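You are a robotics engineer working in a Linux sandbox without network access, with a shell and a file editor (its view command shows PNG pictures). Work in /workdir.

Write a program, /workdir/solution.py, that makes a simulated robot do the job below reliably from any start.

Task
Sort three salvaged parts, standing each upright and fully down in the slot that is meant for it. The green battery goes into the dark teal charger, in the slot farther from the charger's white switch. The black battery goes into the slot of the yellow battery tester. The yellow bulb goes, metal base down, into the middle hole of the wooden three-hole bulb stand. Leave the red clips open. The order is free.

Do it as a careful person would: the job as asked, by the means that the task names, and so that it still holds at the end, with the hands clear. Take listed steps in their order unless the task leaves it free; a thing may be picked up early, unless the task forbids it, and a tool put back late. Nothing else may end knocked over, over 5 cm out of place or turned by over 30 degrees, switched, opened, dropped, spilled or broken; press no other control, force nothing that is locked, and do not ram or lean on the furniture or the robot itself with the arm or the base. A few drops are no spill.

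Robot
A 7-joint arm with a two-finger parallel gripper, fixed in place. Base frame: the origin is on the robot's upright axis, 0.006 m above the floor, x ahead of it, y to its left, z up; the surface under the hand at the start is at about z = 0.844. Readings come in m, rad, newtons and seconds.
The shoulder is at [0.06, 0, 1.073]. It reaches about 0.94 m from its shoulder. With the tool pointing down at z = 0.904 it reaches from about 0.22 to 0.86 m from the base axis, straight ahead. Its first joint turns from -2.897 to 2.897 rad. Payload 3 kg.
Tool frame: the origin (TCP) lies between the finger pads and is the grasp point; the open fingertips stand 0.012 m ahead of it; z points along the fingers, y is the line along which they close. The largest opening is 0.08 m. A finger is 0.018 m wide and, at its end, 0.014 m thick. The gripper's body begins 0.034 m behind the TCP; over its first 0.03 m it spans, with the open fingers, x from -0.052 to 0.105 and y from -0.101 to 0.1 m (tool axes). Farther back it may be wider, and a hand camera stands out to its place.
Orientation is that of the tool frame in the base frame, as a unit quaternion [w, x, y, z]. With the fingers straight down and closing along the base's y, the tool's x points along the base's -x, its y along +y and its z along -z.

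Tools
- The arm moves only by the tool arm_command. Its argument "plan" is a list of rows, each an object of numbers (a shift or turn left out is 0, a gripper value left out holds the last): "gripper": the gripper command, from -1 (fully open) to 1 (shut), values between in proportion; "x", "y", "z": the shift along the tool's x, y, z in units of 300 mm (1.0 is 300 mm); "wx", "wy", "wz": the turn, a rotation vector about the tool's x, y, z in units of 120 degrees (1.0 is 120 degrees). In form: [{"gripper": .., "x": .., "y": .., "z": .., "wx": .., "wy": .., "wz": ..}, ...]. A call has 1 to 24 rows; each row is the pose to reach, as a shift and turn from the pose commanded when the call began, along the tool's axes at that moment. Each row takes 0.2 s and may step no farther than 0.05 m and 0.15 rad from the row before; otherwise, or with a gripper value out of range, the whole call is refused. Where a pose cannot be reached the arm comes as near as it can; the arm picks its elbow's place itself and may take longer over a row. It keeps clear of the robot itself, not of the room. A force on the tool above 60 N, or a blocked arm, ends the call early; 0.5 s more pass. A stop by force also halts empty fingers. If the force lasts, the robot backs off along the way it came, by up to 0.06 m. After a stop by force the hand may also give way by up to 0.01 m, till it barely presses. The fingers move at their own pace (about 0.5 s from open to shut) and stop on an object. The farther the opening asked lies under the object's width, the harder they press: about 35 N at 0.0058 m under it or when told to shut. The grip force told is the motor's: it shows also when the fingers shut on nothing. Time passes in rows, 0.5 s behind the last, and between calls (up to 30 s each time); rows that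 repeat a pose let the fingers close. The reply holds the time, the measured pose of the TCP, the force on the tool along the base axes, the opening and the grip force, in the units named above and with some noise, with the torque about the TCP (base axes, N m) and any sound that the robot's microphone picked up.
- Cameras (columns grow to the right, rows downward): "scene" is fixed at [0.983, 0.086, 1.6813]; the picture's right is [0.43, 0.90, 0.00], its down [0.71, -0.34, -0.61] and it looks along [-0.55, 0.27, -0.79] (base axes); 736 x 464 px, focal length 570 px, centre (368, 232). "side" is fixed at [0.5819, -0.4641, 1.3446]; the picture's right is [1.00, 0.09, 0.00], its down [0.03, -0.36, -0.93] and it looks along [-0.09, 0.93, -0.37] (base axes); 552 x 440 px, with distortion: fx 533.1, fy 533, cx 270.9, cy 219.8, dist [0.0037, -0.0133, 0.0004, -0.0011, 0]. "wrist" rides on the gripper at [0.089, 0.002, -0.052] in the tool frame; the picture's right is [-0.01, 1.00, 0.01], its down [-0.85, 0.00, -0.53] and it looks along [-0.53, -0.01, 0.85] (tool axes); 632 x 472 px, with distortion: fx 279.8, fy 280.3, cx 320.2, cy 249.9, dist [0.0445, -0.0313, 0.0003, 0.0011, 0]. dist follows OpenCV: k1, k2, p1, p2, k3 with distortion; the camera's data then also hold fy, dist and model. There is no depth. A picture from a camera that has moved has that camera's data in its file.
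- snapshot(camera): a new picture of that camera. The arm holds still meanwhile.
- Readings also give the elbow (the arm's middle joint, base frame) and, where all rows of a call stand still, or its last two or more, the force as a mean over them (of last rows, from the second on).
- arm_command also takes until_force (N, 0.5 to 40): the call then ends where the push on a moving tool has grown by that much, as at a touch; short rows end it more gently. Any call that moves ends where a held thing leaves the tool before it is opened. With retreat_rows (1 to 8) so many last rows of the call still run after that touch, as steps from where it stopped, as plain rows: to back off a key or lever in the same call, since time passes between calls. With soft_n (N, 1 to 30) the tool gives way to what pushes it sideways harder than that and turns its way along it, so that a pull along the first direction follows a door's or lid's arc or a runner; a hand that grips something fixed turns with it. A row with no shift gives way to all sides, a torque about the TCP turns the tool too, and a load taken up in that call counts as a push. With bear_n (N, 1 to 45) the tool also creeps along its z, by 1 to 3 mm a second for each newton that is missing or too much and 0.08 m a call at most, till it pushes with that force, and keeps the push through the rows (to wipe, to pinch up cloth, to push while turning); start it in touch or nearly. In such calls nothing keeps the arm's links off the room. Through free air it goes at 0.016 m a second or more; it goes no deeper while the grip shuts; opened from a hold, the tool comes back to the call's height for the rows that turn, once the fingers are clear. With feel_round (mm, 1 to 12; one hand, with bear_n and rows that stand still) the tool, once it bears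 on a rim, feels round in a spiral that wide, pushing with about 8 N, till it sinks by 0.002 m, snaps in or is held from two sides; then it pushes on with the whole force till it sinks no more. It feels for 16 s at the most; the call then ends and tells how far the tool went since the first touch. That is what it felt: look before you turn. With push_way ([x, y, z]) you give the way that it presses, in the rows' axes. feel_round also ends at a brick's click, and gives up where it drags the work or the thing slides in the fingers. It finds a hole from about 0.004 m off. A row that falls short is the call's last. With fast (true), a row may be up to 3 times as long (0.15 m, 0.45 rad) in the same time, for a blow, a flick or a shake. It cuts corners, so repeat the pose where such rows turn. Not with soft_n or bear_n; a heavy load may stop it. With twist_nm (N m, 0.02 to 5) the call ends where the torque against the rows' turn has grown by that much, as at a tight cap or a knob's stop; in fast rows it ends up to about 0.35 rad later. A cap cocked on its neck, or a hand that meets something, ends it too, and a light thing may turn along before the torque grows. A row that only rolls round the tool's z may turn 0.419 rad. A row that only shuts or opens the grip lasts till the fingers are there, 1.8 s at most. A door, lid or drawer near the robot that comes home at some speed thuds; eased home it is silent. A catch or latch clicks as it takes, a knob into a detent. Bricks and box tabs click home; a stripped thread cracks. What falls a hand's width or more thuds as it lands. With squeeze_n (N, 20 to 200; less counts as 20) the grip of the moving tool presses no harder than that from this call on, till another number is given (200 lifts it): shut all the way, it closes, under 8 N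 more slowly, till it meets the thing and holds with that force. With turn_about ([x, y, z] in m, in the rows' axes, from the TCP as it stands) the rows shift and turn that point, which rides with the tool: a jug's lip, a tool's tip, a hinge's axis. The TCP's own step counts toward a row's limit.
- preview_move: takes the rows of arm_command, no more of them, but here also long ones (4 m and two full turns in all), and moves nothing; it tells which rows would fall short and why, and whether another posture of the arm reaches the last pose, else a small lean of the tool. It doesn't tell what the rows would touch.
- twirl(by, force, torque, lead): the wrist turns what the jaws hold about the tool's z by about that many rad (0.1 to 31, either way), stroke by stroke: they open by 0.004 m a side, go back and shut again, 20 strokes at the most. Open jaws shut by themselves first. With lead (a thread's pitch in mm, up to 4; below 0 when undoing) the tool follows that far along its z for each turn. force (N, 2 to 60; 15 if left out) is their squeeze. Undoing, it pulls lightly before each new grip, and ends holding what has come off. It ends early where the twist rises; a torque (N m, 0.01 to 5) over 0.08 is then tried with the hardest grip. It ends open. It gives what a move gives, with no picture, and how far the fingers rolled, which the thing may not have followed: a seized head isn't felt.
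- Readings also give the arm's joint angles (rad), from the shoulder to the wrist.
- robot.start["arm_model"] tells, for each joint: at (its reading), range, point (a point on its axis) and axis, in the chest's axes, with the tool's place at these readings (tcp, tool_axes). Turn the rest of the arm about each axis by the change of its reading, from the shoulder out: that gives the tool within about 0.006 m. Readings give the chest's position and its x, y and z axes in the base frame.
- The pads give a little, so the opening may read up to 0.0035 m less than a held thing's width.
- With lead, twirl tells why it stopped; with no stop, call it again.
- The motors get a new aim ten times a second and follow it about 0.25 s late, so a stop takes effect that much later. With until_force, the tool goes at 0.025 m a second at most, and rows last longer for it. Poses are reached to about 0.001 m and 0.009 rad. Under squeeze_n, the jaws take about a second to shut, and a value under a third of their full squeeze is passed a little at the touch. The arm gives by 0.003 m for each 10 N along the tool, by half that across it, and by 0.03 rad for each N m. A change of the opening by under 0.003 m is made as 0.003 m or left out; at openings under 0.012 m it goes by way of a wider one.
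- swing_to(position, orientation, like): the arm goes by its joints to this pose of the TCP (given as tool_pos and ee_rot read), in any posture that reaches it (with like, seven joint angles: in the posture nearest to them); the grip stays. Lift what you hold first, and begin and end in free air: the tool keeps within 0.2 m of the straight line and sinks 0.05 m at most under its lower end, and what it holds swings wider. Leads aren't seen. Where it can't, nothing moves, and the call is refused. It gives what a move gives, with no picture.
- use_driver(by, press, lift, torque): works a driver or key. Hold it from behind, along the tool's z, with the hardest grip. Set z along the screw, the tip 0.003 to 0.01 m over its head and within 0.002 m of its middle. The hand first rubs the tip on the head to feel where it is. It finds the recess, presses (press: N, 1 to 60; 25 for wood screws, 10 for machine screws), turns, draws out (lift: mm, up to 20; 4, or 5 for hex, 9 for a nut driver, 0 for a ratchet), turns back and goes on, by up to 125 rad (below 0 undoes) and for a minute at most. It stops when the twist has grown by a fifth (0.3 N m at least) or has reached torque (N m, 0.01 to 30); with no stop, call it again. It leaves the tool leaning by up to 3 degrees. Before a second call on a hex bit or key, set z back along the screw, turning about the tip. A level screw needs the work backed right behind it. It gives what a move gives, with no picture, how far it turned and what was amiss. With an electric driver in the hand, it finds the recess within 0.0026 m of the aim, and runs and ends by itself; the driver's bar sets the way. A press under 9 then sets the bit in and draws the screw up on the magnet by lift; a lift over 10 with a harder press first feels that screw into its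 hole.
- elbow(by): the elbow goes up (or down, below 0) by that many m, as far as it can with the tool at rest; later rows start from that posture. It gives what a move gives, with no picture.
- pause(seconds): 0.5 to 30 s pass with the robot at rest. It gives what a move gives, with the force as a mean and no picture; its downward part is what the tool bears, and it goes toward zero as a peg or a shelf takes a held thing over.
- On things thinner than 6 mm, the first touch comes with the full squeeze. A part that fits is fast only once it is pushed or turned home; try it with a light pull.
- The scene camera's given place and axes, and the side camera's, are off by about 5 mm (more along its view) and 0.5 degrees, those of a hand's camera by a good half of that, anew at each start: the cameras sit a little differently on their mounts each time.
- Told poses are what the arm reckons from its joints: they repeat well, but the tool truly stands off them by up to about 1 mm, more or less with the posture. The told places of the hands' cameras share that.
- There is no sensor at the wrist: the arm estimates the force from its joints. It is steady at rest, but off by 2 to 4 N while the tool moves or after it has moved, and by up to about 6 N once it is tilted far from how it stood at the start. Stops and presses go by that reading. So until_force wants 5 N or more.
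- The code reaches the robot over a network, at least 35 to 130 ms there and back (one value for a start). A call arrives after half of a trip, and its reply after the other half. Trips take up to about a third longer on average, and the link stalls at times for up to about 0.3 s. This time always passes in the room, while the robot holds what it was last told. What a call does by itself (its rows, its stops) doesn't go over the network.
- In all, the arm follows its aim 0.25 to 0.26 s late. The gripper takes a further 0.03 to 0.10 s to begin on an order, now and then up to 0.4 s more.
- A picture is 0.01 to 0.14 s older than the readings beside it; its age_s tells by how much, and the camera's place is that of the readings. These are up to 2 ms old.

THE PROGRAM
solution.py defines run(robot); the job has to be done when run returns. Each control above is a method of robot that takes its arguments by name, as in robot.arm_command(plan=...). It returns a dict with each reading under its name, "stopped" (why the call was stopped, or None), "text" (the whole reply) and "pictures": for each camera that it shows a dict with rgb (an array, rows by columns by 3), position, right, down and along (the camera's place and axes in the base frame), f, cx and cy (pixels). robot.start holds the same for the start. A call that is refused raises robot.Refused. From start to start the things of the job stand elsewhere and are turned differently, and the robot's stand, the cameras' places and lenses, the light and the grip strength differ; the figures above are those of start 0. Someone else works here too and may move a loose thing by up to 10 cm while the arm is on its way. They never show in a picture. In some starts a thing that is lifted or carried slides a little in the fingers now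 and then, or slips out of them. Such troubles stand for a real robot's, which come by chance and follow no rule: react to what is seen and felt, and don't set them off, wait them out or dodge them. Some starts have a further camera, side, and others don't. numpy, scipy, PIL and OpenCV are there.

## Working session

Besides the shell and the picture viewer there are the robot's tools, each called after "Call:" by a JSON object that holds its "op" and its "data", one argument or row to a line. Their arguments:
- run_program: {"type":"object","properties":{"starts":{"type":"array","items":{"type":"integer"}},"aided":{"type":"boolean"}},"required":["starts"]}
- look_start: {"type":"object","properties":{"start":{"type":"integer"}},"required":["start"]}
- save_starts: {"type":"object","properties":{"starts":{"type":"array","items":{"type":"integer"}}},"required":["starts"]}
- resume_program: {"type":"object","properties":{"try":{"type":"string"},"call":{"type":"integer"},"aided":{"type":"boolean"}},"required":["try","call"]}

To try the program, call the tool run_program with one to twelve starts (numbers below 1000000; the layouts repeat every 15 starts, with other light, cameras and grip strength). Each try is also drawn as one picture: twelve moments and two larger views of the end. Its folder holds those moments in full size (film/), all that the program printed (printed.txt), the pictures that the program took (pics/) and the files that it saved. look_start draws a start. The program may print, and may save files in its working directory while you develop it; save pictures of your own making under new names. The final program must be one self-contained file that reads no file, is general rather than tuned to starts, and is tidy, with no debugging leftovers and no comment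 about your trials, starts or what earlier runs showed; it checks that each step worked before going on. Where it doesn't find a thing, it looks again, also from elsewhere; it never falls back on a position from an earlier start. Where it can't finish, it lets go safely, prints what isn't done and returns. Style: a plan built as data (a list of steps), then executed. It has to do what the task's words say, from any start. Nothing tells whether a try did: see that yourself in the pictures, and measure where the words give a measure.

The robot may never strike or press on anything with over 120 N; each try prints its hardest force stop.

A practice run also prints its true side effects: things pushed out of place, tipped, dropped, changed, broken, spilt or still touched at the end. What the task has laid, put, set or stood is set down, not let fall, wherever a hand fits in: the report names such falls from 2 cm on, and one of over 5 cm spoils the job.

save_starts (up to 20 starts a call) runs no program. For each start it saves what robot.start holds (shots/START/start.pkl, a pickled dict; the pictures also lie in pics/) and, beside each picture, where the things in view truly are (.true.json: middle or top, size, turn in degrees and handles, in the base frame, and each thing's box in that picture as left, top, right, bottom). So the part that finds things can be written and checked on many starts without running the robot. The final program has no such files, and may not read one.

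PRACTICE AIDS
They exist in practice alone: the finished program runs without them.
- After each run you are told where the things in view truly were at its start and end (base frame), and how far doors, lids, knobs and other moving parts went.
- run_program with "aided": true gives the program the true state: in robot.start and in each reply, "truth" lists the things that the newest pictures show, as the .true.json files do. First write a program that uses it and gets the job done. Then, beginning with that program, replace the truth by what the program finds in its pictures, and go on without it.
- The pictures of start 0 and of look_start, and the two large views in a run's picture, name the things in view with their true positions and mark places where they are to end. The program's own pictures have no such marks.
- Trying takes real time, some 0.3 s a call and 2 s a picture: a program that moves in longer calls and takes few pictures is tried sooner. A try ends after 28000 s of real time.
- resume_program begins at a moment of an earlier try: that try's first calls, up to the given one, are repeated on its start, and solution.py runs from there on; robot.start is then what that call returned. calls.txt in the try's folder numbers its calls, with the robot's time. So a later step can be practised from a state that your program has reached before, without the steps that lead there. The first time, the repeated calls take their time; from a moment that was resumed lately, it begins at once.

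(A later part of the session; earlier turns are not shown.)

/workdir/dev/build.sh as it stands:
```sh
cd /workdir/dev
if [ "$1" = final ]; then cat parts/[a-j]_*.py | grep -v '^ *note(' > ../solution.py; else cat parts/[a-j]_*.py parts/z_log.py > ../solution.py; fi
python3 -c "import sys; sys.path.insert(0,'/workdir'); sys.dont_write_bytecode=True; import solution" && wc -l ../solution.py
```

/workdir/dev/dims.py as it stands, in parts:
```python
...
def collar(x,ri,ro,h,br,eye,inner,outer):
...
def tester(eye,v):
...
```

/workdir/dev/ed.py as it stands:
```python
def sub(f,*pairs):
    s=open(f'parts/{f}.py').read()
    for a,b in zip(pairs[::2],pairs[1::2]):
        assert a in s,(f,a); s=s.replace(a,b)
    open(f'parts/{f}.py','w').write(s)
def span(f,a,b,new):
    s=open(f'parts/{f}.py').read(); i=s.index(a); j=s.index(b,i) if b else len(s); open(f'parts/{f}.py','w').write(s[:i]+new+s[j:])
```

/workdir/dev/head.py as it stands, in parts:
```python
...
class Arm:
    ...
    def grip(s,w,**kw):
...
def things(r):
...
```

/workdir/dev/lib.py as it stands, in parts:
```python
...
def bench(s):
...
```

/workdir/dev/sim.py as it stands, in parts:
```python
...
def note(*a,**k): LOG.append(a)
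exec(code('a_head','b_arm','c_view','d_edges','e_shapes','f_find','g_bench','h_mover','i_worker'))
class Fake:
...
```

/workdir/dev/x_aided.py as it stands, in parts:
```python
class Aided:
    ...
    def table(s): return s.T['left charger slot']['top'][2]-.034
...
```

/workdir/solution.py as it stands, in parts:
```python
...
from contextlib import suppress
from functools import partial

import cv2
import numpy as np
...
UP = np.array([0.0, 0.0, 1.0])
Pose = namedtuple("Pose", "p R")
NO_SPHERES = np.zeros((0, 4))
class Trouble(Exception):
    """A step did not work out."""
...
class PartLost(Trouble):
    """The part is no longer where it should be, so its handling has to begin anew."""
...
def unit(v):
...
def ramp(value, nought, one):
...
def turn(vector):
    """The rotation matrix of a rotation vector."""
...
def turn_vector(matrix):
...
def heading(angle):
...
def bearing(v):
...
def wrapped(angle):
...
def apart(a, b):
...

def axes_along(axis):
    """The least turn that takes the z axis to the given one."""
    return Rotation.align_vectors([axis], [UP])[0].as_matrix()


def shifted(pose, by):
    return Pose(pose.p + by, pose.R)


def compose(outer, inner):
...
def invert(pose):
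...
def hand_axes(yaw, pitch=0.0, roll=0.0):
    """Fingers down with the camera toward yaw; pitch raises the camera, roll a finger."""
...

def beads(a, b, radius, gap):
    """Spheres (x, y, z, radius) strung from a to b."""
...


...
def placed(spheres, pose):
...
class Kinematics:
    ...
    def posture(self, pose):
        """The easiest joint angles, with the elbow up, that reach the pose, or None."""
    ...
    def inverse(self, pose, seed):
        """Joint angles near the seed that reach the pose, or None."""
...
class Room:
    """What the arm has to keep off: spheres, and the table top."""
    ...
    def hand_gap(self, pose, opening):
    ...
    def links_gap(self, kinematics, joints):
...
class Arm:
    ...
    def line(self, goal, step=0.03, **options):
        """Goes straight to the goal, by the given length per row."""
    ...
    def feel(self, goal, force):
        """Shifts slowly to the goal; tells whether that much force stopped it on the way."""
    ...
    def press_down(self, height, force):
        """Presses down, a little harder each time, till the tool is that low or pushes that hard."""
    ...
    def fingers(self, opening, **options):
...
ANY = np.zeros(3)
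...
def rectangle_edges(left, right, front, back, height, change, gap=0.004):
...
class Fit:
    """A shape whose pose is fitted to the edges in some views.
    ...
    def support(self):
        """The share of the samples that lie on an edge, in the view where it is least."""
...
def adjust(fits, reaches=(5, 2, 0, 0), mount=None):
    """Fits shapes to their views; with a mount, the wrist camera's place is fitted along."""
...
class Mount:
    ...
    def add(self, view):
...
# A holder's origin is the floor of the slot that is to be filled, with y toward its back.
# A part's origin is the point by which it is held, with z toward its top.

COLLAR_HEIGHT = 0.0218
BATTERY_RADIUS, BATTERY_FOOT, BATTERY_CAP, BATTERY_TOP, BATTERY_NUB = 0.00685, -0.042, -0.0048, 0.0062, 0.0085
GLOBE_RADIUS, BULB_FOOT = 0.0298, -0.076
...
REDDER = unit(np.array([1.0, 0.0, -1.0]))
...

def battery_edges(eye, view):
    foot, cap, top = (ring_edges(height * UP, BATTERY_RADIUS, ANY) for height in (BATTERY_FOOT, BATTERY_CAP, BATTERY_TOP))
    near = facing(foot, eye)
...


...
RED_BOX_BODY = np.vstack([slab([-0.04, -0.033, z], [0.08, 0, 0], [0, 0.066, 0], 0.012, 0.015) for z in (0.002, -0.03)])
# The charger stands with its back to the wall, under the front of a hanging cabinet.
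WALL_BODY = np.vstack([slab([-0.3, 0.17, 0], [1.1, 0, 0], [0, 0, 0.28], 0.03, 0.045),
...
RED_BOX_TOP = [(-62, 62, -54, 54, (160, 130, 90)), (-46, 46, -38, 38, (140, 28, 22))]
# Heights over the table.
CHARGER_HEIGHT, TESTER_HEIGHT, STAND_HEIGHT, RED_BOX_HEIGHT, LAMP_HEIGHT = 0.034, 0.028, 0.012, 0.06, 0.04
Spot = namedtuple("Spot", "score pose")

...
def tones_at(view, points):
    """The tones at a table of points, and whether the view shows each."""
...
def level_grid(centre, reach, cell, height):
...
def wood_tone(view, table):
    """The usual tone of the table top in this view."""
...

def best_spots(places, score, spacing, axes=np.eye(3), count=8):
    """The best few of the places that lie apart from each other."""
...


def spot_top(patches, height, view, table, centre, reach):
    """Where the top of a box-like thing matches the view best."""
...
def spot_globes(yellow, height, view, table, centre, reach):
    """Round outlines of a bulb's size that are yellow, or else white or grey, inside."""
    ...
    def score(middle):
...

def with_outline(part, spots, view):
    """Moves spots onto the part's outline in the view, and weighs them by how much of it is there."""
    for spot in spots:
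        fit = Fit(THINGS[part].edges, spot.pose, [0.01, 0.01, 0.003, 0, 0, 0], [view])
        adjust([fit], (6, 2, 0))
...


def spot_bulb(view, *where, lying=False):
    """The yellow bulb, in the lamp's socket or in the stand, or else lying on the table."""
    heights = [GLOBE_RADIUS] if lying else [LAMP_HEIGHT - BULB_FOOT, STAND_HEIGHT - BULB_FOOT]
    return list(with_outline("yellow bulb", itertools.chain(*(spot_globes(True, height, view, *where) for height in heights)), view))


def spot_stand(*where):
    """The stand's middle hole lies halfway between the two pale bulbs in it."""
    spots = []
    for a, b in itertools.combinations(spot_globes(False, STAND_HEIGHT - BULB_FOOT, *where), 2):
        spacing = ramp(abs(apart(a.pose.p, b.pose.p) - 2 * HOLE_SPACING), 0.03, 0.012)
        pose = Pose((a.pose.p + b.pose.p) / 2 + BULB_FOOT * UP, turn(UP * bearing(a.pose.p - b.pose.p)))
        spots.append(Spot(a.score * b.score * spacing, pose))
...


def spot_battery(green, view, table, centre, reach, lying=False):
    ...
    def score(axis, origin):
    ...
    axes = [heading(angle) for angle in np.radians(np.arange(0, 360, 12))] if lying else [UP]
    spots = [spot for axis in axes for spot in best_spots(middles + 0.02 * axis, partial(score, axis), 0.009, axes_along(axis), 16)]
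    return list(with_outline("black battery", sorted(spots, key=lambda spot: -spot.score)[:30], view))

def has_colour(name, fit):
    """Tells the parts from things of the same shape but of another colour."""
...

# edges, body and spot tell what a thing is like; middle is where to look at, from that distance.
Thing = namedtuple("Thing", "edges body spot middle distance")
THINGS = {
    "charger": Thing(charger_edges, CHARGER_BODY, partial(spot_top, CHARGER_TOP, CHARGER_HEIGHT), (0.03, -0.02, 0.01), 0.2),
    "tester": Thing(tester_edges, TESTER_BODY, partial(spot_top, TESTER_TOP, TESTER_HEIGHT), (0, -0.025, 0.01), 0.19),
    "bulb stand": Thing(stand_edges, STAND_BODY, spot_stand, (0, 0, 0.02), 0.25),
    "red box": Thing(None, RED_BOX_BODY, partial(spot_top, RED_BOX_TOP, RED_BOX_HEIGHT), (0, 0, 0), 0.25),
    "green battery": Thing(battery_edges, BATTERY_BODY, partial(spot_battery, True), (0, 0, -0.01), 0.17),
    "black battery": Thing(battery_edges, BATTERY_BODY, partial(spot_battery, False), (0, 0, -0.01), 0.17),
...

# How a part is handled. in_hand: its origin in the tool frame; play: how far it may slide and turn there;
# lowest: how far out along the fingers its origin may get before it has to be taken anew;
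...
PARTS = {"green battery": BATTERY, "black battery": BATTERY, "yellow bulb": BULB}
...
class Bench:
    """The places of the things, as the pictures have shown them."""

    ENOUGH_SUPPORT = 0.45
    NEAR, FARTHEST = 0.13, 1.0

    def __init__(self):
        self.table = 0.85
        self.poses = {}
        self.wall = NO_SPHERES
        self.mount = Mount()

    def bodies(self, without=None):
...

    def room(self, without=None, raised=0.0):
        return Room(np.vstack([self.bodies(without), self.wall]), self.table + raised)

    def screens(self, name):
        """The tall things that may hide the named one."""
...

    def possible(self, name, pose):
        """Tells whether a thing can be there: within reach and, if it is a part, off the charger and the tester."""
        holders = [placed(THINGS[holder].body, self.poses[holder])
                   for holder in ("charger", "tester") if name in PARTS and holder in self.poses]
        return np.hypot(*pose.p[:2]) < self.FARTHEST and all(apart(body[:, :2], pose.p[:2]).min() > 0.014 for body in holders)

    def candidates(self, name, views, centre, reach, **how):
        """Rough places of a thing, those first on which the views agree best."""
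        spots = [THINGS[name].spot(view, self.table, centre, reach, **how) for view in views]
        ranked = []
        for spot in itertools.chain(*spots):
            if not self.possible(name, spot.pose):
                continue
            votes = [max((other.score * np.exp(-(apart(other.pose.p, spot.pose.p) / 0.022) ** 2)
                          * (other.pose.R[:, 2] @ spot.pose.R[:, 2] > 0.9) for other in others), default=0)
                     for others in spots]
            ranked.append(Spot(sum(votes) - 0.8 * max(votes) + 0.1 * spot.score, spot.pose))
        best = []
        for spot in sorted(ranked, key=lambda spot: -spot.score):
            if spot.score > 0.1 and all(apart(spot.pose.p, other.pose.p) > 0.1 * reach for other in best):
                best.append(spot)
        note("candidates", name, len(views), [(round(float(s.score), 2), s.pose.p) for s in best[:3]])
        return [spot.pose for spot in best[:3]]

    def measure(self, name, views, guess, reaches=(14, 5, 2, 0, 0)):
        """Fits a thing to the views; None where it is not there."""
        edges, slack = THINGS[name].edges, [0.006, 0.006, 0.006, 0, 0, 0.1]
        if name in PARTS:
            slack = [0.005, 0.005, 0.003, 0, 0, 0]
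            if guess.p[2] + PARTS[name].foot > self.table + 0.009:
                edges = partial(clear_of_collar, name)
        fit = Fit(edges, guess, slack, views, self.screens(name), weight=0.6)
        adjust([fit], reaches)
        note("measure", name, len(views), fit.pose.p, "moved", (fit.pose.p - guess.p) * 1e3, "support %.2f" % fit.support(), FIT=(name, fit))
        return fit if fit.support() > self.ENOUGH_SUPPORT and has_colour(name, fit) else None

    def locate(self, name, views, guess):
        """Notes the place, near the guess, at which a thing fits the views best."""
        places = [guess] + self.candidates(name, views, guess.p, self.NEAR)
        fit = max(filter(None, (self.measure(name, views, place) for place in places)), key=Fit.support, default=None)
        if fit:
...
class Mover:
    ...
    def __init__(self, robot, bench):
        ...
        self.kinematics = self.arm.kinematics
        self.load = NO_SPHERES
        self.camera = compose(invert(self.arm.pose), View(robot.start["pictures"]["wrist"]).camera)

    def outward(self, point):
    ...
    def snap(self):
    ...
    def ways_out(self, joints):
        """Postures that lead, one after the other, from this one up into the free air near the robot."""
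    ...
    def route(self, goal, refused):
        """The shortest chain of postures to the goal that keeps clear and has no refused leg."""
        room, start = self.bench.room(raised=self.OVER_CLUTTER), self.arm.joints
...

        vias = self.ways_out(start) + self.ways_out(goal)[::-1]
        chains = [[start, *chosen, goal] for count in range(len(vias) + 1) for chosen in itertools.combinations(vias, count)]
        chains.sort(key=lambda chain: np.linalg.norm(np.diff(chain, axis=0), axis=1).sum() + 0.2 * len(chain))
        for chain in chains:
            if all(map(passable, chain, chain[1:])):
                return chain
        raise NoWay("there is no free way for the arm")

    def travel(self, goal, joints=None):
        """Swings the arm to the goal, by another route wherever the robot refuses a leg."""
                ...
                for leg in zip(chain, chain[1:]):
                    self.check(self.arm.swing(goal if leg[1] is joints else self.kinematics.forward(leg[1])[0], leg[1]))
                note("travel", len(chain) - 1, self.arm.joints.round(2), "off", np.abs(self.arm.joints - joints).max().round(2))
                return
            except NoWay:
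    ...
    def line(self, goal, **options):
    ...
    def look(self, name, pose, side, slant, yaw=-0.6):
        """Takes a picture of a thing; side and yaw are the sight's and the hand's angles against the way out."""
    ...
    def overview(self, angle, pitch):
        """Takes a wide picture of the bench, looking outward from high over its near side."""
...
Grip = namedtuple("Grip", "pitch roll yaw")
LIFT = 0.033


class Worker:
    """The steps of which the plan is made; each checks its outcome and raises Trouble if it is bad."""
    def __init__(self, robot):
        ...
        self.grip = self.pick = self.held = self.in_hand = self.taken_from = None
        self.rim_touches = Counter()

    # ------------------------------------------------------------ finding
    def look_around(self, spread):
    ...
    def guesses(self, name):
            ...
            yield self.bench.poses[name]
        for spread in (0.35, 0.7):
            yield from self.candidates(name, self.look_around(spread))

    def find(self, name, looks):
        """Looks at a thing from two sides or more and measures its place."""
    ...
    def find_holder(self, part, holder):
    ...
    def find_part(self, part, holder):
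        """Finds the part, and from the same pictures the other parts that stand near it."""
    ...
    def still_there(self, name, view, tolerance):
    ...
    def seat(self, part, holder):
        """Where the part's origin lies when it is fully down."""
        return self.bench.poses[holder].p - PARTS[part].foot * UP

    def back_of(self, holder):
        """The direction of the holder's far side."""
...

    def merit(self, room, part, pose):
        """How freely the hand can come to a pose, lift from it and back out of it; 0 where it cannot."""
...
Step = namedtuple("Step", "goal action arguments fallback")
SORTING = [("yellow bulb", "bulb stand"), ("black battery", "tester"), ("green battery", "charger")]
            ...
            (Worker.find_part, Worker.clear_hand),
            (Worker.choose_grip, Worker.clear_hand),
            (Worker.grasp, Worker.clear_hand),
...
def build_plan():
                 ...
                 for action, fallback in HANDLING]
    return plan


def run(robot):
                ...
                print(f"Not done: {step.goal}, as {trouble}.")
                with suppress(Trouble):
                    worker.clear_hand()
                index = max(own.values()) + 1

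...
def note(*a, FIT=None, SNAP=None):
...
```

```bash
cd /workdir/dev && cp -r parts parts_v1 && cat > /tmp/e5.py <<'E'
from ed import *
span('a_head','def axes_along','def shifted','''def least_turn(a, b):
    """The least turn that takes one direction to another."""
    return Rotation.align_vectors([b], [a])[0].as_matrix()


def upright(pose):
    return pose.R[2, 2] > 0.9


''')
sub('a_head','''def beads(''','''def fingertip_depth(axes):
    """How far the fingers' lowest corner lies under the grasp point."""
    return np.abs(axes[2]) @ [0.009, 0, 0.012]


def beads(''')
sub('e_shapes','''def battery_edges''','''def tray_edges(eye, view):
    return rectangle_edges(-0.1, 0.1, -0.065, 0.065, 0, REDDER, gap=0.008)


def battery_edges''','''# The charger stands with''','''TRAY_RIM = np.array([(*edge[:3], 0.003) for edge in rectangle_edges(-0.098, 0.098, -0.063, 0.063, -0.003, ANY)])
# The charger stands with''',"A part's origin is the point by which it is held, with z toward its top.","A part's origin lies on its axis, in the battery's cap or the bulb's globe, with z toward its top.")
sub('f_find','''# Heights over the table.
CHARGER_HEIGHT, TESTER_HEIGHT, STAND_HEIGHT, RED_BOX_HEIGHT, LAMP_HEIGHT = 0.034, 0.028, 0.012, 0.06, 0.04
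''','''TRAY_TOP = [(-118, 118, -83, 83, (170, 132, 84)), (-100, 100, -65, 65, (108, 108, 104))]
# Heights over the table.
CHARGER_HEIGHT, TESTER_HEIGHT, STAND_HEIGHT = 0.034, 0.028, 0.012
RED_BOX_HEIGHT, LAMP_HEIGHT, TRAY_HEIGHT = 0.06, 0.04, 0.02
''','''    "green battery": Thing(''','''    "tray": Thing(tray_edges, NO_SPHERES, partial(spot_top, TRAY_TOP, TRAY_HEIGHT), (0, 0, 0), 0.22),
    "green battery": Thing(''','''[0.01, 0.01, 0.003, 0, 0, 0], [view])''','''slack_of(spot.pose), [view])''',
'''def with_outline''','''def slack_of(pose):
    """How far a part may be shifted and turned from a rough pose."""
    return [0.008, 0.008, 0.003, 0, 0, 0] if upright(pose) else [0.003, 0.003, 0.005, 0.06, 0.06, 0]


def with_outline''','axes_along(axis), 16)','least_turn(UP, axis), 16)')
span('f_find','def spot_bulb','def spot_stand','''def spot_bulb(view, *where, lying=False):
    """The yellow bulb, in the lamp's socket or in the stand, or else lying on the table."""
    if lying:
        axes = [unit(heading(angle) + 0.24 * UP) for angle in np.radians(np.arange(0, 360, 12))]
        spots = [Spot(spot.score, Pose(spot.pose.p, least_turn(UP, axis)))
                 for spot in spot_globes(True, GLOBE_RADIUS, view, *where)[:3] for axis in axes]
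    else:
        spots = [spot for floor in (LAMP_HEIGHT, STAND_HEIGHT) for spot in spot_globes(True, floor - BULB_FOOT, view, *where)]
    return list(with_outline("yellow bulb", spots, view))


''')
span('f_find','def has_colour','# edges, body and spot tell','''def has_colour(part, fit):
    """Tells a part from things of the same shape but of another colour."""
    heights = np.linspace(-0.01, 0.01, 9) if PARTS[part] is BULB else np.linspace(-0.036, -0.009, 9)
    axis, seen = fit.pose.R[:, 2], []
    for view in fit.views:
        side = unit(np.cross(axis, view.camera.p - fit.pose.p))
        front = fit.pose.p + 0.006 * np.cross(side, axis) + heights[:, None] * axis
        seen.append(np.median(tones_at(view, front + np.linspace(-0.004, 0.004, 5)[:, None, None] * side)[0], axis=(0, 1)))
    _, redness, yellowness = np.min(seen, axis=0)
    note("colour", part, round(redness, 2), round(yellowness, 2))
    return {"green battery": redness < -0.16, "black battery": redness > -0.16, "yellow bulb": yellowness > 0.4}[part]


''')
span('f_find','# How a part is handled','PARTS = ','''# How a part is handled. waist: the height on its axis by which it is held; in_hand: that point in the tool frame;
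# play: how loosely it sits there; slips: how it may have slid along its axis and turned about its x and y;
# stand_offs: shifts from the slot at which the camera sees both; grips: the hand's pitch, its roll and its yaw
# against the holder's back, in degrees; lying_pitches: the hand's pitch over a part that has fallen over.
Part = namedtuple("Part", "foot top width opening push waist in_hand play slips stand_offs grips lying_pitches")
BATTERY = Part(BATTERY_FOOT, BATTERY_NUB, width=0.014, opening=0.036, push=45, waist=-0.0085, in_hand=(0.002, 0, 0),
               play=(0.001, 0.0003, 0.004, 0.003, 0.04, 0),
               slips=list(itertools.product((0, 0.012, 0.016, 0.008, 0.02, 0.004, 0.024, -0.004), [0], (0, -0.06, 0.06))),
               stand_offs=[(-0.055, 0, 0.05), (-0.03, 0.045, 0.05), (-0.03, -0.045, 0.05), (0, 0.06, 0.06), (0, -0.06, 0.06)],
               grips=[(pitch, 0, 0) for pitch in range(10, 47, 3)], lying_pitches=(-18, -15))
BULB = Part(BULB_FOOT, GLOBE_RADIUS, width=0.06, opening=0.08, push=15, waist=0.0, in_hand=(0, 0, 0.003),
            play=(0.003, 0.003, 0.004, 0.06, 0.07, 0),
            slips=list(itertools.product((0, 0.005), (0, -0.1, 0.1, -0.2, 0.2, -0.3, 0.3), (0, -0.12, 0.12))),
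            stand_offs=[(0, 0, 0.12)],
            grips=[(0, side * roll, -side * 90) for side in (1, -1) for roll in range(10, 38, 3)], lying_pitches=(-22, -12, 0))
''')
span('g_bench','    def room(','    def screens','''    def room(self, without=None, raised=0.0, more=NO_SPHERES):
        return Room(np.vstack([self.bodies(without), self.wall, more]), self.table + raised)

''')
span('g_bench','    def possible',None,'''    def possible(self, name, pose):
        """Tells whether a thing can be there: in reach, off the wall and, if a part, off the charger and the tester."""
        holders = [placed(THINGS[holder].body, self.poses[holder])
                   for holder in ("charger", "tester") if name in PARTS and holder in self.poses]
        return (np.hypot(*pose.p[:2]) < self.FARTHEST and apart(self.wall[:, :3], pose.p).min(initial=1) > 0.06
                and all(apart(body[:, :2], pose.p[:2]).min() > 0.014 for body in holders))

    def candidates(self, name, views, centre, reach):
        """Rough places of a thing, those first on which the views agree best."""
        spots = [THINGS[name].spot(view, self.table, centre, reach) for view in views]
        if name in self.may_lie:
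            spots = [found + THINGS[name].spot(view, self.table, centre, reach, lying=True) for found, view in zip(spots, views)]
        ranked = []
        for spot in itertools.chain(*spots):
            if spot.score > 0.05 and self.possible(name, spot.pose):
                votes = [max((other.score * np.exp(-(apart(other.pose.p, spot.pose.p) / 0.022) ** 2)
                              for other in others if other.pose.R[:, 2] @ spot.pose.R[:, 2] > 0.9), default=0)
                         for others in spots]
                ranked.append(Spot(sum(votes) - 0.8 * max(votes) + 0.1 * spot.score, spot.pose))
        best = []
        for spot in sorted(ranked, key=lambda spot: -spot.score):
            if spot.score > 0.1 and all(apart(spot.pose.p, other.pose.p) > 0.1 * reach for other in best):
                best.append(spot)
        note("candidates", name, len(views), [(round(float(s.score), 2), s.pose.p) for s in best[:3]])
        return [spot.pose for spot in best[:3]]

    def measure(self, name, views, guess, reaches=(14, 5, 2, 0, 0)):
        """Fits a thing to the views; None where it is not there."""
        edges, slack = THINGS[name].edges, slack_of(guess) if name in PARTS else [0.006, 0.006, 0.006, 0, 0, 0.1]
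        if name in PARTS and upright(guess) and guess.p[2] + PARTS[name].foot > self.table + 0.009:
            edges = partial(clear_of_collar, name)
        fit = Fit(edges, guess, slack, views, self.screens(name), weight=0.6)
        adjust([fit], reaches)
        note("measure", name, len(views), fit.pose.p, "moved", ((fit.pose.p - guess.p) * 1e3).round(1), "support %.2f" % fit.support(), "" if upright(guess) else fit.pose.R[:, 2], FIT=(name, fit))
        return fit if fit.support() > self.ENOUGH_SUPPORT else None

    def locate(self, name, views, guess):
        """Notes the place, near the guess, at which a thing fits the views best."""
        fits = [self.measure(name, views, place) for place in [guess] + self.candidates(name, views, guess.p, self.NEAR)]
        best = max((fit for fit in fits if fit and (name not in PARTS or has_colour(name, fit))), key=Fit.support, default=None)
        if best:
            self.poses[name] = best.pose
        return best

    def bare_places(self, views, near):
        """A few places on the table with nothing but wood round them, the roomiest and nearest first."""
        grid = level_grid(near, 0.5, 0.01, self.table)
        wood, shown = np.zeros((2, *grid.shape[:2]))
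        for view in views:
            tone, seen = tones_at(view, grid)
            shown += seen
            wood += seen & (np.linalg.norm((tone - wood_tone(view, self.table)) * [0.4, 1.5, 1], axis=2) < 0.25)
        room = 0.01 * ndimage.distance_transform_edt(np.pad((wood > 0.7 * shown) & (shown > 1), 1))[1:-1, 1:-1]
        merit = np.minimum(room, 0.08) * 10 - apart(grid, near)
        return [spot.pose.p for spot in best_apart(grid[room > 0.05], 0.5 + merit[room > 0.05], 0.05)]


''')
sub('g_bench','ENOUGH_SUPPORT = 0.45','ENOUGH_SUPPORT = 0.5','''        self.poses = {}
''','''        self.poses = {}
        self.may_lie = set()
''','0.13, 1.0','0.13, 0.98')
span('f_find','def best_spots','def spot_top','''def best_apart(places, scores, spacing, axes=np.eye(3), count=8):
    """The best few of the places that lie apart from each other."""
    spots = []
    while len(spots) < count and scores.max(initial=0) > 0.1:
        best = np.argmax(scores)
        spots.append(Spot(scores[best], Pose(places[best], axes)))
        scores = scores * (apart(places, places[best]) >= spacing)
    return spots


def best_spots(places, score, *how):
    scores = [score(places[k:k + 4000, None]) for k in range(0, len(places), 4000)]
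    return best_apart(places, np.concatenate([np.zeros(0)] + scores), *how)


''')
sub('h_mover','''        self.load = NO_SPHERES
''','''        self.load, self.trail = NO_SPHERES, []
''','''        vias = self.ways_out(start) + self.ways_out(goal)[::-1]
        chains = [[start, *chosen, goal] for count in range(len(vias) + 1) for chosen in itertools.combinations(vias, count)]
        chains.sort(key=lambda chain: np.linalg.norm(np.diff(chain, axis=0), axis=1).sum() + 0.2 * len(chain))
        for chain in chains:
            if all(map(passable, chain, chain[1:])):
                return chain
''','''        for retraced in range(min(len(self.trail), 3) + 1):
            way_back = [start] + self.trail[::-1][:retraced]
            vias = self.ways_out(way_back[-1]) + self.ways_out(goal)[::-1]
            chains = [[*way_back, *chosen, goal] for count in range(5) for chosen in itertools.combinations(vias, count)]
            chains.sort(key=lambda chain: np.linalg.norm(np.diff(chain, axis=0), axis=1).sum() + 0.2 * len(chain))
            for chain in chains:
                if all(map(passable, chain, chain[1:])):
                    return chain
''','''        """The shortest chain of postures to the goal that keeps clear and has no refused leg."""''',
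'''        """A short chain of postures to the goal that keeps clear and has no refused leg; it may begin by going back."""''',
'''leg[1])[0], leg[1]))
''','''leg[1])[0], leg[1]))
                    self.trail.append(leg[0])
''')
sub('i_worker','''        for spread in (0.35, 0.7):
''','''        self.bench.may_lie |= {name} & PARTS.keys()
        for spread in (0.35, 0.7):
''','''        self.rim_touches = Counter()
''','''        self.stood_at, self.rim_touches = {}, Counter()
''')
span('i_worker','    def merit(',None,'''    def merit(self, room, pose, opening):
        """How freely the hand can come to a pose, lift from it and back out of it; 0 where it cannot."""
        poses = [pose, shifted(pose, LIFT * UP), shifted(pose, -0.03 * pose.R[:, 2]), shifted(pose, -0.07 * pose.R[:, 2])]
        gap = min(room.hand_gap(each, opening) for each in poses)
        joints = self.kinematics.posture(pose) if gap > 0.001 else None
        if joints is None:
            return 0.0
        postures = [self.kinematics.inverse(each, joints) for each in poses]
        if any(posture is None or np.abs(posture - joints).max() > 0.7 for posture in postures):
            return 0.0
        links = min(room.links_gap(self.kinematics, posture) for posture in postures)
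        strain = max(map(self.kinematics.strain, postures))
        return np.sqrt(ramp(gap, 0.001, 0.015) * ramp(links, 0.005, 0.025)) * np.exp(-1.5 * strain)

    def best_yaw(self, room, part, origin, hand):
        """Turns the hand's pose, given from a standing part's origin, round the part to where it does best."""
        best = Choice(0.0, None, None)
        for turned in sorted(np.radians(np.arange(-180, 180, 7.5)), key=abs):
            share = 1 - 0.1 * abs(turned)
            if share < best.merit:
                break
            pose = compose(Pose(origin, turn(UP * turned)), hand)
            best = max(best, Choice(share * self.merit(room, pose, PARTS[part].opening), pose, turned), key=by_merit)
        return best

    def choose_grip(self, part, holder):
        """Chooses a lean of the hand that leaves room both where the part is and where it goes."""
        room, origin = self.bench.room(without=part), self.bench.poses[part].p
        back, best = self.back_of(holder), 0.0

        def hand(*angles):
            return Pose(PARTS[part].waist * UP - hand_axes(*angles) @ PARTS[part].in_hand, hand_axes(*angles))

        for pitch, roll, square in np.radians(PARTS[part].grips):
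            put = self.best_yaw(room, part, self.seat(part, holder).p, hand(back + square, pitch, roll))
            if put.merit > best:
                pick = self.best_yaw(room, part, origin, hand(self.mover.outward(origin) + square - 0.2, pitch, roll))
                if put.merit * pick.merit > best:
                    best, self.grip, self.pick = put.merit * pick.merit, Grip(pitch, roll, square + put.turned), pick.pose
        if not best:
            raise Trouble(f"there is no room for the hand round the {part} or the {holder}")
        note("grip", np.degrees(self.grip), round(best, 2), "pick yaw %.0f" % np.degrees(wrapped(bearing(self.pick.R[:, 0]) - self.mover.outward(origin))))

    def put_axes(self, holder):
        return hand_axes(self.back_of(holder) + self.grip.yaw, self.grip.pitch, self.grip.roll)

    # ------------------------------------------------------------ taking up

    def hold(self, part, in_hand):
        self.held, self.in_hand = part, in_hand
        self.mover.load = placed(THINGS[part].body, in_hand) if part else NO_SPHERES

    def approach(self, part, opening):
        """Brings the open fingers round the part, and sees on the way that it is still there."""
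        self.arm.fingers(opening)
        above = shifted(self.pick, -0.07 * self.pick.R[:, 2])
        self.mover.travel(above, self.kinematics.inverse(above, self.kinematics.posture(self.pick)))
        if not self.still_there(part, self.mover.snap(), 0.005):
            raise PartLost("it has been moved")
        self.mover.line(self.pick, step=0.01, until_force=10)
        if not self.still_there(part, self.mover.snap(), 0.003):
            raise PartLost("it has been moved")
        if self.pick.p[2] < self.bench.table + 0.027 and self.arm.feel(shifted(self.pick, -0.01 * UP), 6):
            self.arm.line(shifted(self.arm.aim, 0.0005 * UP))

    def close(self, part):
        self.arm.fingers(0)
        if abs(self.arm.opening - PARTS[part].width) > 0.004:
            raise PartLost("the fingers did not close on it")
        self.taken_from = self.bench.poses.pop(part)
        origin, axes = compose(invert(self.arm.pose), self.taken_from)
        x = unit(np.cross([0, 1, 0], axes[:, 2]))
        self.hold(part, Pose(origin * [1, 0, 1], np.column_stack([x, np.cross(axes[:, 2], x), axes[:, 2]])))

    def grasp(self, part, holder):
        self.stood_at[part] = self.bench.poses[part].p
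        self.approach(part, PARTS[part].opening)
        self.close(part)

    def lift(self, part, holder):
        """Lifts the part clear, and sees that it has stayed between the fingers."""
        taken = self.in_hand
        self.mover.line(shifted(self.pick, LIFT * UP), step=0.008)
        self.measure_in_hand(self.mover.snap())
        if apart(self.in_hand.p, taken.p) > 0.007:
            raise PartLost("it slid in the fingers")
        self.mover.line(shifted(self.arm.aim, -0.05 * self.pick.R[:, 2]), step=0.015)

    def measure_in_hand(self, view):
        """Sees how far the part has slid or turned between the fingers."""
        best, pose = Bench.ENOUGH_SUPPORT, self.in_hand
        for slid, *turned in PARTS[self.held].slips:
            guess = compose(self.in_hand, Pose(-slid * UP, turn([*turned, 0])))
            fit = Fit(THINGS[self.held].edges, guess, PARTS[self.held].play, [view], rides=True, weight=0.5)
            adjust([fit], (10, 4, 1, 0))
            if fit.support() > best + 0.02:
                best, pose = fit.support(), fit.pose
                note("in hand", (fit.pose.p * 1e3).round(1), np.degrees(turn_vector(self.in_hand.R.T @ fit.pose.R)[:2]).round(1), "support %.2f" % fit.support(), FIT=(self.held, fit))
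            if best > 0.88:
                break
        self.hold(self.held, pose)

    # ------------------------------------------------------------ setting down

    def hand_for(self, target, axes):
        """The hand's pose, near the given axes, at which the held part has the target's origin and axis."""
        axes = least_turn(axes @ self.in_hand.R[:, 2], target.R[:, 2]) @ axes
        return Pose(target.p - axes @ self.in_hand.p, axes)

    def carry(self, part, holder):
        """Brings the part to where the camera sees both it and the slot, and checks both."""
        for _ in range(3):
            put = self.hand_for(self.seat(part, holder), self.put_axes(holder))
            poses = [shifted(put, turn(UP * bearing(put.R[:, 0])) @ shift) for shift in PARTS[part].stand_offs]
            self.mover.travel(min(poses, key=lambda pose: round(self.kinematics.strain(self.kinematics.posture(pose)), 1)))
            view = self.mover.snap()
            self.measure_in_hand(view)
            if self.still_there(holder, view, 0.002):
                return
            self.find_holder(part, holder)
        raise Trouble(f"the {holder} does not stay where it was")

    def lower(self, put, lowest, probes):
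        """Lowers the part by touch, also a little to each side if need be; tells whether it got down."""
        for aside in [np.zeros(3)] + [0.002 * heading(2 * np.pi * k / probes) for k in range(probes)]:
            if aside.any():
                self.mover.line(shifted(put, (self.arm.aim.p[2] - put.p[2]) * UP + aside))
            touched = self.arm.feel(shifted(put, aside + max(lowest - put.p[2], -0.012) * UP), 7)
            note("short %.1f" % ((self.arm.pose.p[2] - put.p[2]) * 1e3), touched, self.arm.force, SNAP=(self.held, dict(SORTING)[self.held]))
            if not touched or self.arm.pose.p[2] - put.p[2] < 0.009 or self.arm.opening < PARTS[self.held].width / 2:
                return True
            self.mover.line(shifted(self.arm.aim, 0.006 * UP))
        return False

    def insert(self, part, holder):
        """Lowers the part into its slot, till it stands or the fingertips are at the collar."""
        put = self.hand_for(self.seat(part, holder), self.put_axes(holder))
        above = shifted(put, (COLLAR_HEIGHT + 0.015) * UP)
        lowest = self.bench.poses[holder].p[2] + COLLAR_HEIGHT + fingertip_depth(put.R) + 0.0005
        self.mover.line(above, step=0.015)
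        if not self.lower(put, lowest, probes=6 * (self.rim_touches[part] % 2)):
            self.rim_touches[part] += 1
            self.mover.line(shifted(self.arm.aim, 0.015 * UP))
            self.back_out(0.04)
            raise Trouble("it met the rim of the slot")

    def back_out(self, distance=0.07):
        self.arm.line(shifted(self.arm.aim, -distance * self.arm.aim.R[:, 2]), step=0.015)

    def release(self, part, holder=None):
        origin, axes = compose(self.arm.pose, self.in_hand)
        self.bench.poses[part] = Pose(origin, np.eye(3) if upright(Pose(origin, axes)) else axes)
        self.hold(None, None)
        self.arm.fingers(PARTS[part].width + 0.014)
        self.back_out()

    def set_down(self, target, axes):
        """Sets the held part down somewhere else than in its slot."""
        put = self.hand_for(target, axes)
        if apart(self.arm.pose.p, put.p) > 0.045:
            self.mover.travel(shifted(put, LIFT * UP - 0.05 * put.R[:, 2]))
            self.measure_in_hand(self.mover.snap())
            put = self.hand_for(target, axes)
        self.mover.line(shifted(put, min(self.arm.aim.p[2] - put.p[2], LIFT) * UP), step=0.015)
        if not self.lower(put, self.bench.table, probes=6):
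            raise Trouble("it could not be set down")
        self.release(self.held)

    def clear_hand(self, part=None, holder=None):
        """Puts a part that is still held back where it came from, and takes the hand out from among the things."""
        part = self.held
        if part and self.arm.opening > PARTS[part].width / 2:
            self.set_down(self.taken_from, self.pick.R)
        elif part:
            self.bench.poses[part] = Pose(np.r_[self.arm.pose.p[:2], self.taken_from.p[2]], self.taken_from.R)
            self.bench.may_lie.add(part)
            self.hold(None, None)
            self.back_out(0.04)
            self.arm.fingers(PARTS[part].opening)
        elif self.bench.room().hand_gap(self.arm.pose, self.arm.opening) < 0.015:
            self.arm.fingers(self.arm.opening + 0.008)
            self.back_out()

    def give_up(self):
        """Empties the hand; a part that cannot be put back is lowered till it rests on something."""
        for _ in range(2):
            with suppress(Trouble):
                self.clear_hand()
        if self.held:
            with suppress(Trouble):
                self.arm.feel(shifted(self.arm.aim, (self.bench.table - self.arm.aim.p[2]) * UP), 6)
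                self.release(self.held)

    def withdraw(self):
        self.mover.overview(self.ahead, 0)

    # ------------------------------------------------------------ a part that has fallen over

    def low_picks(self, room, part, middle, opening, all_axes):
        """The best pose, with one of these axes, of the hand round a lying part."""
        floor = middle[2] - PARTS[part].width / 2
        poses = [Pose(np.r_[middle[:2], max(middle[2], floor + fingertip_depth(axes)) + 0.003], axes) for axes in all_axes]
        return max((Choice(self.merit(room, pose, opening), pose, 0) for pose in poses), key=by_merit)

    def pull_clear(self, room, part):
        """Takes a battery that lies along the tray's rim by its ends, and lays it nearer to the middle."""
        origin, axes = self.bench.poses[part]
        middle, length = origin + axes[:, 2] * (BATTERY_FOOT + BATTERY_NUB) / 2, BATTERY_NUB - BATTERY_FOOT
        away = unit((middle - min(room.spheres[:, :3], key=partial(apart, origin))) * [1, 1, 0])
        across = [hand_axes(bearing(axes[:, 2]) + side * np.pi / 2) for side in (1, -1)]
        pick = self.low_picks(room, part, middle + 0.005 * np.cross(np.cross(axes[:, 2], away), axes[:, 2]), length + 0.008, across)
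        if PARTS[part] is not BATTERY or not pick.merit:
            raise Trouble("it lies where the fingers cannot get round it")
        self.pick = pick.pose
        self.approach(part, length + 0.008)
        self.arm.fingers(0)
        for shift in (0.003 * UP, 0.03 * away):
            self.mover.line(shifted(self.arm.aim, shift), step=0.006)
        self.arm.feel(shifted(self.arm.aim, -0.01 * UP), 6)
        self.arm.fingers(length + 0.008)
        self.back_out()

    def turn_up(self, room, part, holder):
        """Takes a lying part from above and stands it, from the side, on the bare table or the bulb in its lamp."""
        lying = self.bench.poses[part]
        if PARTS[part] is BULB:
            places = [self.stood_at[part]] if part in self.stood_at else []
        else:
            places = [place - BATTERY_FOOT * UP for place in self.bench.bare_places(self.look_around(0.35), lying.p)]
        tip_up = turn(UP * (self.mover.outward(lying.p) - bearing(lying.R[:, 2]))) @ least_turn(lying.R[:, 2], UP)
        hand = compose(Pose(-tip_up @ lying.p, tip_up), self.pick)
        puts = [self.best_yaw(room, part, place, hand) for place in places]
        if not any(map(by_merit, puts)):
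            raise Trouble("there is no room to stand it up")
        best = np.argmax(list(map(by_merit, puts)))
        note("turn up", places[best], [round(put.merit, 2) for put in puts], self.kinematics.posture(puts[best].pose))
        self.approach(part, PARTS[part].width + 0.01)
        self.close(part)
        self.lift(part, holder)
        self.set_down(Pose(places[best], np.eye(3)), puts[best].pose.R)

    def stand_up(self, part, holder):
        """Sees to it that the part stands upright, so that it can be taken from above."""
        for _ in range(3):
            origin, axes = self.bench.poses[part]
            if upright(Pose(origin, axes)):
                return
            room = self.bench.room(without=part, more=placed(TRAY_RIM, self.find("tray", [(0.9, 0.3), (-0.9, 0.3)]).pose))
            along = [hand_axes(bearing(axes[:, 2]), pitch) for pitch in np.radians(PARTS[part].lying_pitches)]
            pick = self.low_picks(room, part, origin, PARTS[part].width + 0.01, along)
            if pick.merit:
                self.pick = pick.pose
                self.turn_up(room, part, holder)
            else:
                self.pull_clear(room, part)
            self.find_part(part, holder)
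        raise Trouble("it does not stay upright")

    # ------------------------------------------------------------ checking

    def height_over_seat(self, part, holder):
        seat = self.seat(part, holder)
        for sides in ((1.2, -1.2), (0.6, -0.6)):
            views = [self.mover.look(part, seat, side, 0.6) for side in sides]
            fits = [self.bench.measure(part, views, shifted(seat, height * UP), (8, 3, 0, 0)) for height in (0, 0.005, 0.012)]
            fit = max(filter(None, fits), key=Fit.support, default=None)
            if fit and apart(fit.pose.p[:2], seat.p[:2]) < 0.01:
                self.bench.poses[part] = fit.pose
                return fit.pose.p[2] - seat.p[2]
            self.find_holder(part, holder)
            seat = self.seat(part, holder)
        raise PartLost("it is not in its slot")

    def inspect(self, part, holder):
        """Sees that the part stands in its slot; where it stands proud, the shut fingertips press it home."""
        height = self.height_over_seat(part, holder)
        note("height %.1f" % (height * 1e3))
        if height < 0.0015:
            return
        axes = self.put_axes(holder)
        top = Pose(self.bench.poses[part].p + PARTS[part].top * UP - axes @ [-0.004, 0, 0.011], axes)
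        self.arm.fingers(0)
        self.mover.travel(shifted(top, 0.01 * UP - 0.06 * axes[:, 2]))
        self.mover.line(shifted(top, 0.01 * UP), step=0.015)
        if self.arm.feel(shifted(top, -0.015 * UP), 7):
            self.arm.press_down(self.arm.pose.p[2] - height - 0.003, PARTS[part].push)
        self.back_out()
        self.arm.fingers(PARTS[part].opening)
        if self.height_over_seat(part, holder) > 0.0025:
            raise Trouble("it does not go fully down")


''')
sub('i_worker','''        """Where the part's origin lies when it is fully down."""
        return self.bench.poses[holder].p - PARTS[part].foot * UP''','''        """The part's pose when it is fully down."""
        return Pose(self.bench.poses[holder].p - PARTS[part].foot * UP, np.eye(3))''',
'''LIFT = 0.033
''','''Choice = namedtuple("Choice", "merit pose turned")
by_merit = attrgetter("merit")
LIFT = 0.033
''')
sub('a_head','from functools import partial\n','from functools import partial\nfrom operator import attrgetter\n')
sub('j_plan','''            (Worker.choose_grip,''','''            (Worker.stand_up, Worker.clear_hand),
            (Worker.choose_grip,''','''                with suppress(Trouble):
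                    worker.clear_hand()
''','''                worker.give_up()
''','''    return plan
''','''    return plan + [Step("taking the hand away", Worker.withdraw, (), Worker.withdraw)]
''')
E
python3 - < /tmp/e5.py; sh build.sh; grep -n "axes_along\|upright_at" ../solution.py; python3 -m pyflakes ../solution.py 2>&1 | head
```

```text
1624 ../solution.py
python3.13: No module named pyflakes
```

Call:
{"op": "run_program", "data": {
  "starts": [2,49,56],
  "aided": true
}}

```text
start 2: the program ran to its end; ended at 355 s after 311 calls; force stops 0; side effects: none; picture: runs/013_start2/film.png
truly, at the start (base frame, m): rechargeable battery middle [0.298, 0.562, 0.883], turned -74.0 degrees; left charger slot top [0.432, 0.803, 0.888], turned -42.0 degrees; alkaline battery middle [0.359, 0.588, 0.883], turned -137.0 degrees; battery tester slot top [0.369, 0.321, 0.882], turned -31.0 degrees; light bulb middle [0.717, 0.544, 0.947], turned -42.0 degrees; middle bulb stand hole top [0.479, 0.433, 0.865], turned -48.0 degrees; battery tester clip middle [0.38, 0.34, 0.95], turned to 100.0 degrees (shut 0.0, open 100.0); light bulb middle [0.523, 0.384, 0.919], turned -48.0 degrees; game disc middle [0.615, 0.284, 0.876], turned -42.0 degrees; disc rest middle [0.615, 0.284, 0.865], turned -42.0 degrees; battery tester button middle [0.33, 0.256, 0.885], slid to -0.0 (shut 0.0, open 0.003); battery tester middle [0.351, 0.29, 0.893], turned -31.0 degrees; game disc middle [0.73, 0.18, 0.876], turned 8.0 degrees; disc rest middle [0.73, 0.18, 0.865], turned -42.0 degrees; light bulb middle [0.434, 0.482, 0.919], turned -48.0 degrees; bulb stand middle [0.479, 0.433, 0.871], turned -48.0 degrees
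truly, at the end (base frame, m): rechargeable battery middle [0.297, 0.556, 0.883], turned -69.0 degrees; left charger slot top [0.432, 0.803, 0.888], turned -42.0 degrees; alkaline battery middle [0.37, 0.323, 0.908], turned -57.0 degrees; battery tester slot top [0.369, 0.321, 0.882], turned -31.0 degrees; light bulb middle [0.478, 0.431, 0.919], turned 143.0 degrees; middle bulb stand hole top [0.478, 0.431, 0.865], turned -48.0 degrees; battery tester clip middle [0.38, 0.34, 0.95], turned to 100.0 degrees (shut 0.0, open 100.0); battery tester button middle [0.33, 0.256, 0.885], slid to -0.0 (shut 0.0, open 0.003); light bulb middle [0.434, 0.48, 0.919], turned -48.0 degrees; battery tester middle [0.351, 0.29, 0.893], turned -31.0 degrees; light bulb middle [0.522, 0.383, 0.919], turned -48.0 degrees; bulb stand middle [0.478, 0.431, 0.871], turned -48.0 degrees; battery tray middle [0.269, 0.597, 0.864], turned -35.0 degrees
truly, parts that move: battery tester clip turns from 0 (shut) to 100 (open) degrees: 100 at the start, 100 to 100 on the way, 100 at the end; battery tester button slides from 0 (shut) to 3 (open) mm: -0 at the start, -0 to -0 on the way, -0 at the end; top left bench drawer slides from 0 (shut) to 560 (open) mm: 0 at the start, 0 to 0 on the way, 0 at the end; right charger clip turns from 0 (shut) to 100 (open) degrees: 100 at the start, 100 to 100 on the way, 100 at the end; battery charger switch turns from -12 (shut) to 12 (open) degrees: -12 at the start, -12 to -12 on the way, -12 at the end; left charger clip turns from 0 (shut) to 100 (open) degrees: 100 at the start, 100 to 100 on the way, 100 at the end; bulb tester switch turns from -12 (shut) to 12 (open) degrees: -12 at the start, -12 to -12 on the way, -12 at the end; blue cabinet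 drawer in the fifth row and fifth col slides from 0 (shut) to 95 (open) mm: 0 at the start, 0 to 0 on the way, 0 at the end
Trying again: standing the black battery in the tester, as it slid in the fingers.
Trying again: standing the green battery in the charger, as it slid in the fingers.
Trying again: standing the green battery in the charger, as it could not be set down.
Trying again: standing the green battery in the charger, as it could not be set down.
Trying again: standing the green battery in the charger, as it could not be set down.
Trying again: standing the green battery in the charger, as it could not be set down.
Not done: standing the green battery in the charger, as it could not be set down.

start 49: the program ran to its end; ended at 225 s after 120 calls; force stops 0; side effects: none; picture: runs/013_start49/film.png
truly, at the start (base frame, m): rechargeable battery middle [0.57, 0.282, 0.879], turned 52.0 degrees; left charger slot top [0.85, 0.259, 0.884], turned -87.0 degrees; alkaline battery middle [0.548, 0.162, 0.879], turned 83.0 degrees; battery tester slot top [0.454, -0.044, 0.878], turned -86.0 degrees; light bulb middle [0.867, -0.126, 0.943], turned -87.0 degrees; middle bulb stand hole top [0.628, -0.018, 0.861], turned -95.0 degrees; battery tester clip middle [0.476, -0.043, 0.946], turned to 100.0 degrees (shut 0.0, open 100.0); battery tester button middle [0.378, -0.05, 0.881], slid to -0.0 (shut 0.0, open 0.003); battery tester middle [0.418, -0.047, 0.889], turned -86.0 degrees; light bulb middle [0.634, 0.047, 0.915], turned -95.0 degrees; battery tray middle [0.592, 0.222, 0.86], turned -91.0 degrees; light bulb middle [0.622, -0.084, 0.915], turned -95.0 degrees; bulb stand middle [0.628, -0.018, 0.867], turned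 -95.0 degrees; used battery box middle [0.713, 0.308, 0.884], turned -87.0 degrees
truly, at the end (base frame, m): rechargeable battery middle [0.849, 0.26, 0.91], turned 34.0 degrees; left charger slot top [0.85, 0.259, 0.884], turned -87.0 degrees; alkaline battery middle [0.456, -0.043, 0.904], turned 89.0 degrees; battery tester slot top [0.454, -0.044, 0.878], turned -86.0 degrees; light bulb middle [0.628, -0.019, 0.915], turned 93.0 degrees; middle bulb stand hole top [0.627, -0.018, 0.861], turned -95.0 degrees; battery tester clip middle [0.476, -0.043, 0.946], turned to 100.0 degrees (shut 0.0, open 100.0); light bulb middle [0.633, 0.048, 0.915], turned -95.0 degrees; battery tester button middle [0.378, -0.05, 0.881], slid to -0.0 (shut 0.0, open 0.003); battery tester middle [0.418, -0.047, 0.889], turned -86.0 degrees; light bulb middle [0.621, -0.084, 0.915], turned -95.0 degrees; battery tray middle [0.592, 0.222, 0.86], turned -91.0 degrees; bulb stand middle [0.627, -0.018, 0.867], turned -95.0 degrees; used battery box middle [0.713, 0.308, 0.884], turned -87.0 degrees
truly, parts that move: battery tester clip turns from 0 (shut) to 100 (open) degrees: 100 at the start, 100 to 100 on the way, 100 at the end; battery tester button slides from 0 (shut) to 3 (open) mm: -0 at the start, -0 to -0 on the way, -0 at the end; right charger clip turns from 0 (shut) to 100 (open) degrees: 100 at the start, 100 to 100 on the way, 100 at the end; battery charger switch turns from -12 (shut) to 12 (open) degrees: -12 at the start, -12 to -12 on the way, -12 at the end; left charger clip turns from 0 (shut) to 100 (open) degrees: 100 at the start, 100 to 100 on the way, 100 at the end; blue cabinet drawer in the fifth row and first col slides from 0 (shut) to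 95 (open) mm: 0 at the start, 0 to 0 on the way, 0 at the end; bulb tester switch turns from -12 (shut) to 12 (open) degrees: -12 at the start, -12 to -12 on the way, -12 at the end; blue cabinet drawer in the fifth row and fifth col slides from 0 (shut) to 95 (open) mm: 0 at the start, 0 to 0 on the way, 0 at the end
Trying again: standing the yellow bulb in the bulb stand, as it met the rim of the slot.

start 56: the program ran to its end; ended at 213 s after 113 calls; force stops 0; side effects: none; picture: runs/013_start56/film.png
truly, at the start (base frame, m): rechargeable battery middle [0.543, 0.127, 0.871], turned -59.0 degrees; left charger slot top [0.831, 0.197, 0.876], turned -89.0 degrees; alkaline battery middle [0.584, 0.114, 0.871], turned 111.0 degrees; battery tester slot top [0.438, -0.104, 0.87], turned -94.0 degrees; light bulb middle [0.84, -0.188, 0.935], turned -89.0 degrees; middle bulb stand hole top [0.609, -0.085, 0.853], turned -70.0 degrees; battery tray middle [0.583, 0.153, 0.852], turned -69.0 degrees; light bulb middle [0.586, -0.023, 0.907], turned -70.0 degrees; used battery box middle [0.695, 0.249, 0.878], turned -89.0 degrees; battery tester clip middle [0.459, -0.105, 0.938], turned to 100.0 degrees (shut 0.0, open 100.0); battery tester button middle [0.362, -0.099, 0.873], slid to -0.0 (shut 0.0, open 0.003); battery tester middle [0.402, -0.101, 0.881], turned -94.0 degrees; bulb stand middle [0.609, -0.085, 0.859], turned -70.0 degrees; left charger clip middle [0.853, 0.197, 0.944], turned to 100.0 degrees (shut 0.0, open 100.0); light bulb middle [0.632, -0.147, 0.907], turned -70.0 degrees; battery charger middle [0.812, 0.151, 0.884], turned -89.0 degrees
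truly, at the end (base frame, m): rechargeable battery middle [0.832, 0.197, 0.902], turned -40.0 degrees; left charger slot top [0.831, 0.197, 0.876], turned -89.0 degrees; alkaline battery middle [0.438, -0.104, 0.895], turned 123.0 degrees; battery tester slot top [0.438, -0.104, 0.87], turned -94.0 degrees; light bulb middle [0.608, -0.084, 0.907], turned -58.0 degrees; middle bulb stand hole top [0.609, -0.085, 0.853], turned -70.0 degrees; light bulb middle [0.586, -0.023, 0.907], turned -70.0 degrees; battery tester clip middle [0.459, -0.105, 0.938], turned to 100.0 degrees (shut 0.0, open 100.0); battery tray middle [0.583, 0.153, 0.852], turned -69.0 degrees; battery tester button middle [0.362, -0.099, 0.873], slid to -0.0 (shut 0.0, open 0.003); battery tester middle [0.402, -0.101, 0.881], turned -94.0 degrees; light bulb middle [0.632, -0.147, 0.907], turned -70.0 degrees; bulb stand middle [0.609, -0.085, 0.859], turned -70.0 degrees; used battery box middle [0.695, 0.249, 0.878], turned -89.0 degrees; right charger clip middle [0.854, 0.157, 0.944], turned to 100.0 degrees (shut 0.0, open 100.0); battery charger switch middle [0.825, 0.102, 0.882], turned to -12.0 degrees (shut -12.0, open 12.0)
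truly, parts that move: battery tester clip turns from 0 (shut) to 100 (open) degrees: 100 at the start, 100 to 100 on the way, 100 at the end; battery tester button slides from 0 (shut) to 3 (open) mm: -0 at the start, -0 to -0 on the way, -0 at the end; left charger clip turns from 0 (shut) to 100 (open) degrees: 100 at the start, 100 to 100 on the way, 100 at the end; right charger clip turns from 0 (shut) to 100 (open) degrees: 100 at the start, 100 to 100 on the way, 100 at the end; battery charger switch turns from -12 (shut) to 12 (open) degrees: -12 at the start, -12 to -12 on the way, -12 at the end; top left bench drawer slides from 0 (shut) to 560 (open) mm: 0 at the start, 0 to 0 on the way, 0 at the end; blue cabinet drawer in the fifth row and first col slides from 0 (shut) to 95 (open) mm: 0 at the start, 0 to 0 on the way, 0 at the end; bulb tester switch turns from -12 (shut) to 12 (open) degrees: -12 at the start, -12 to -12 on the way, -12 at the end
```

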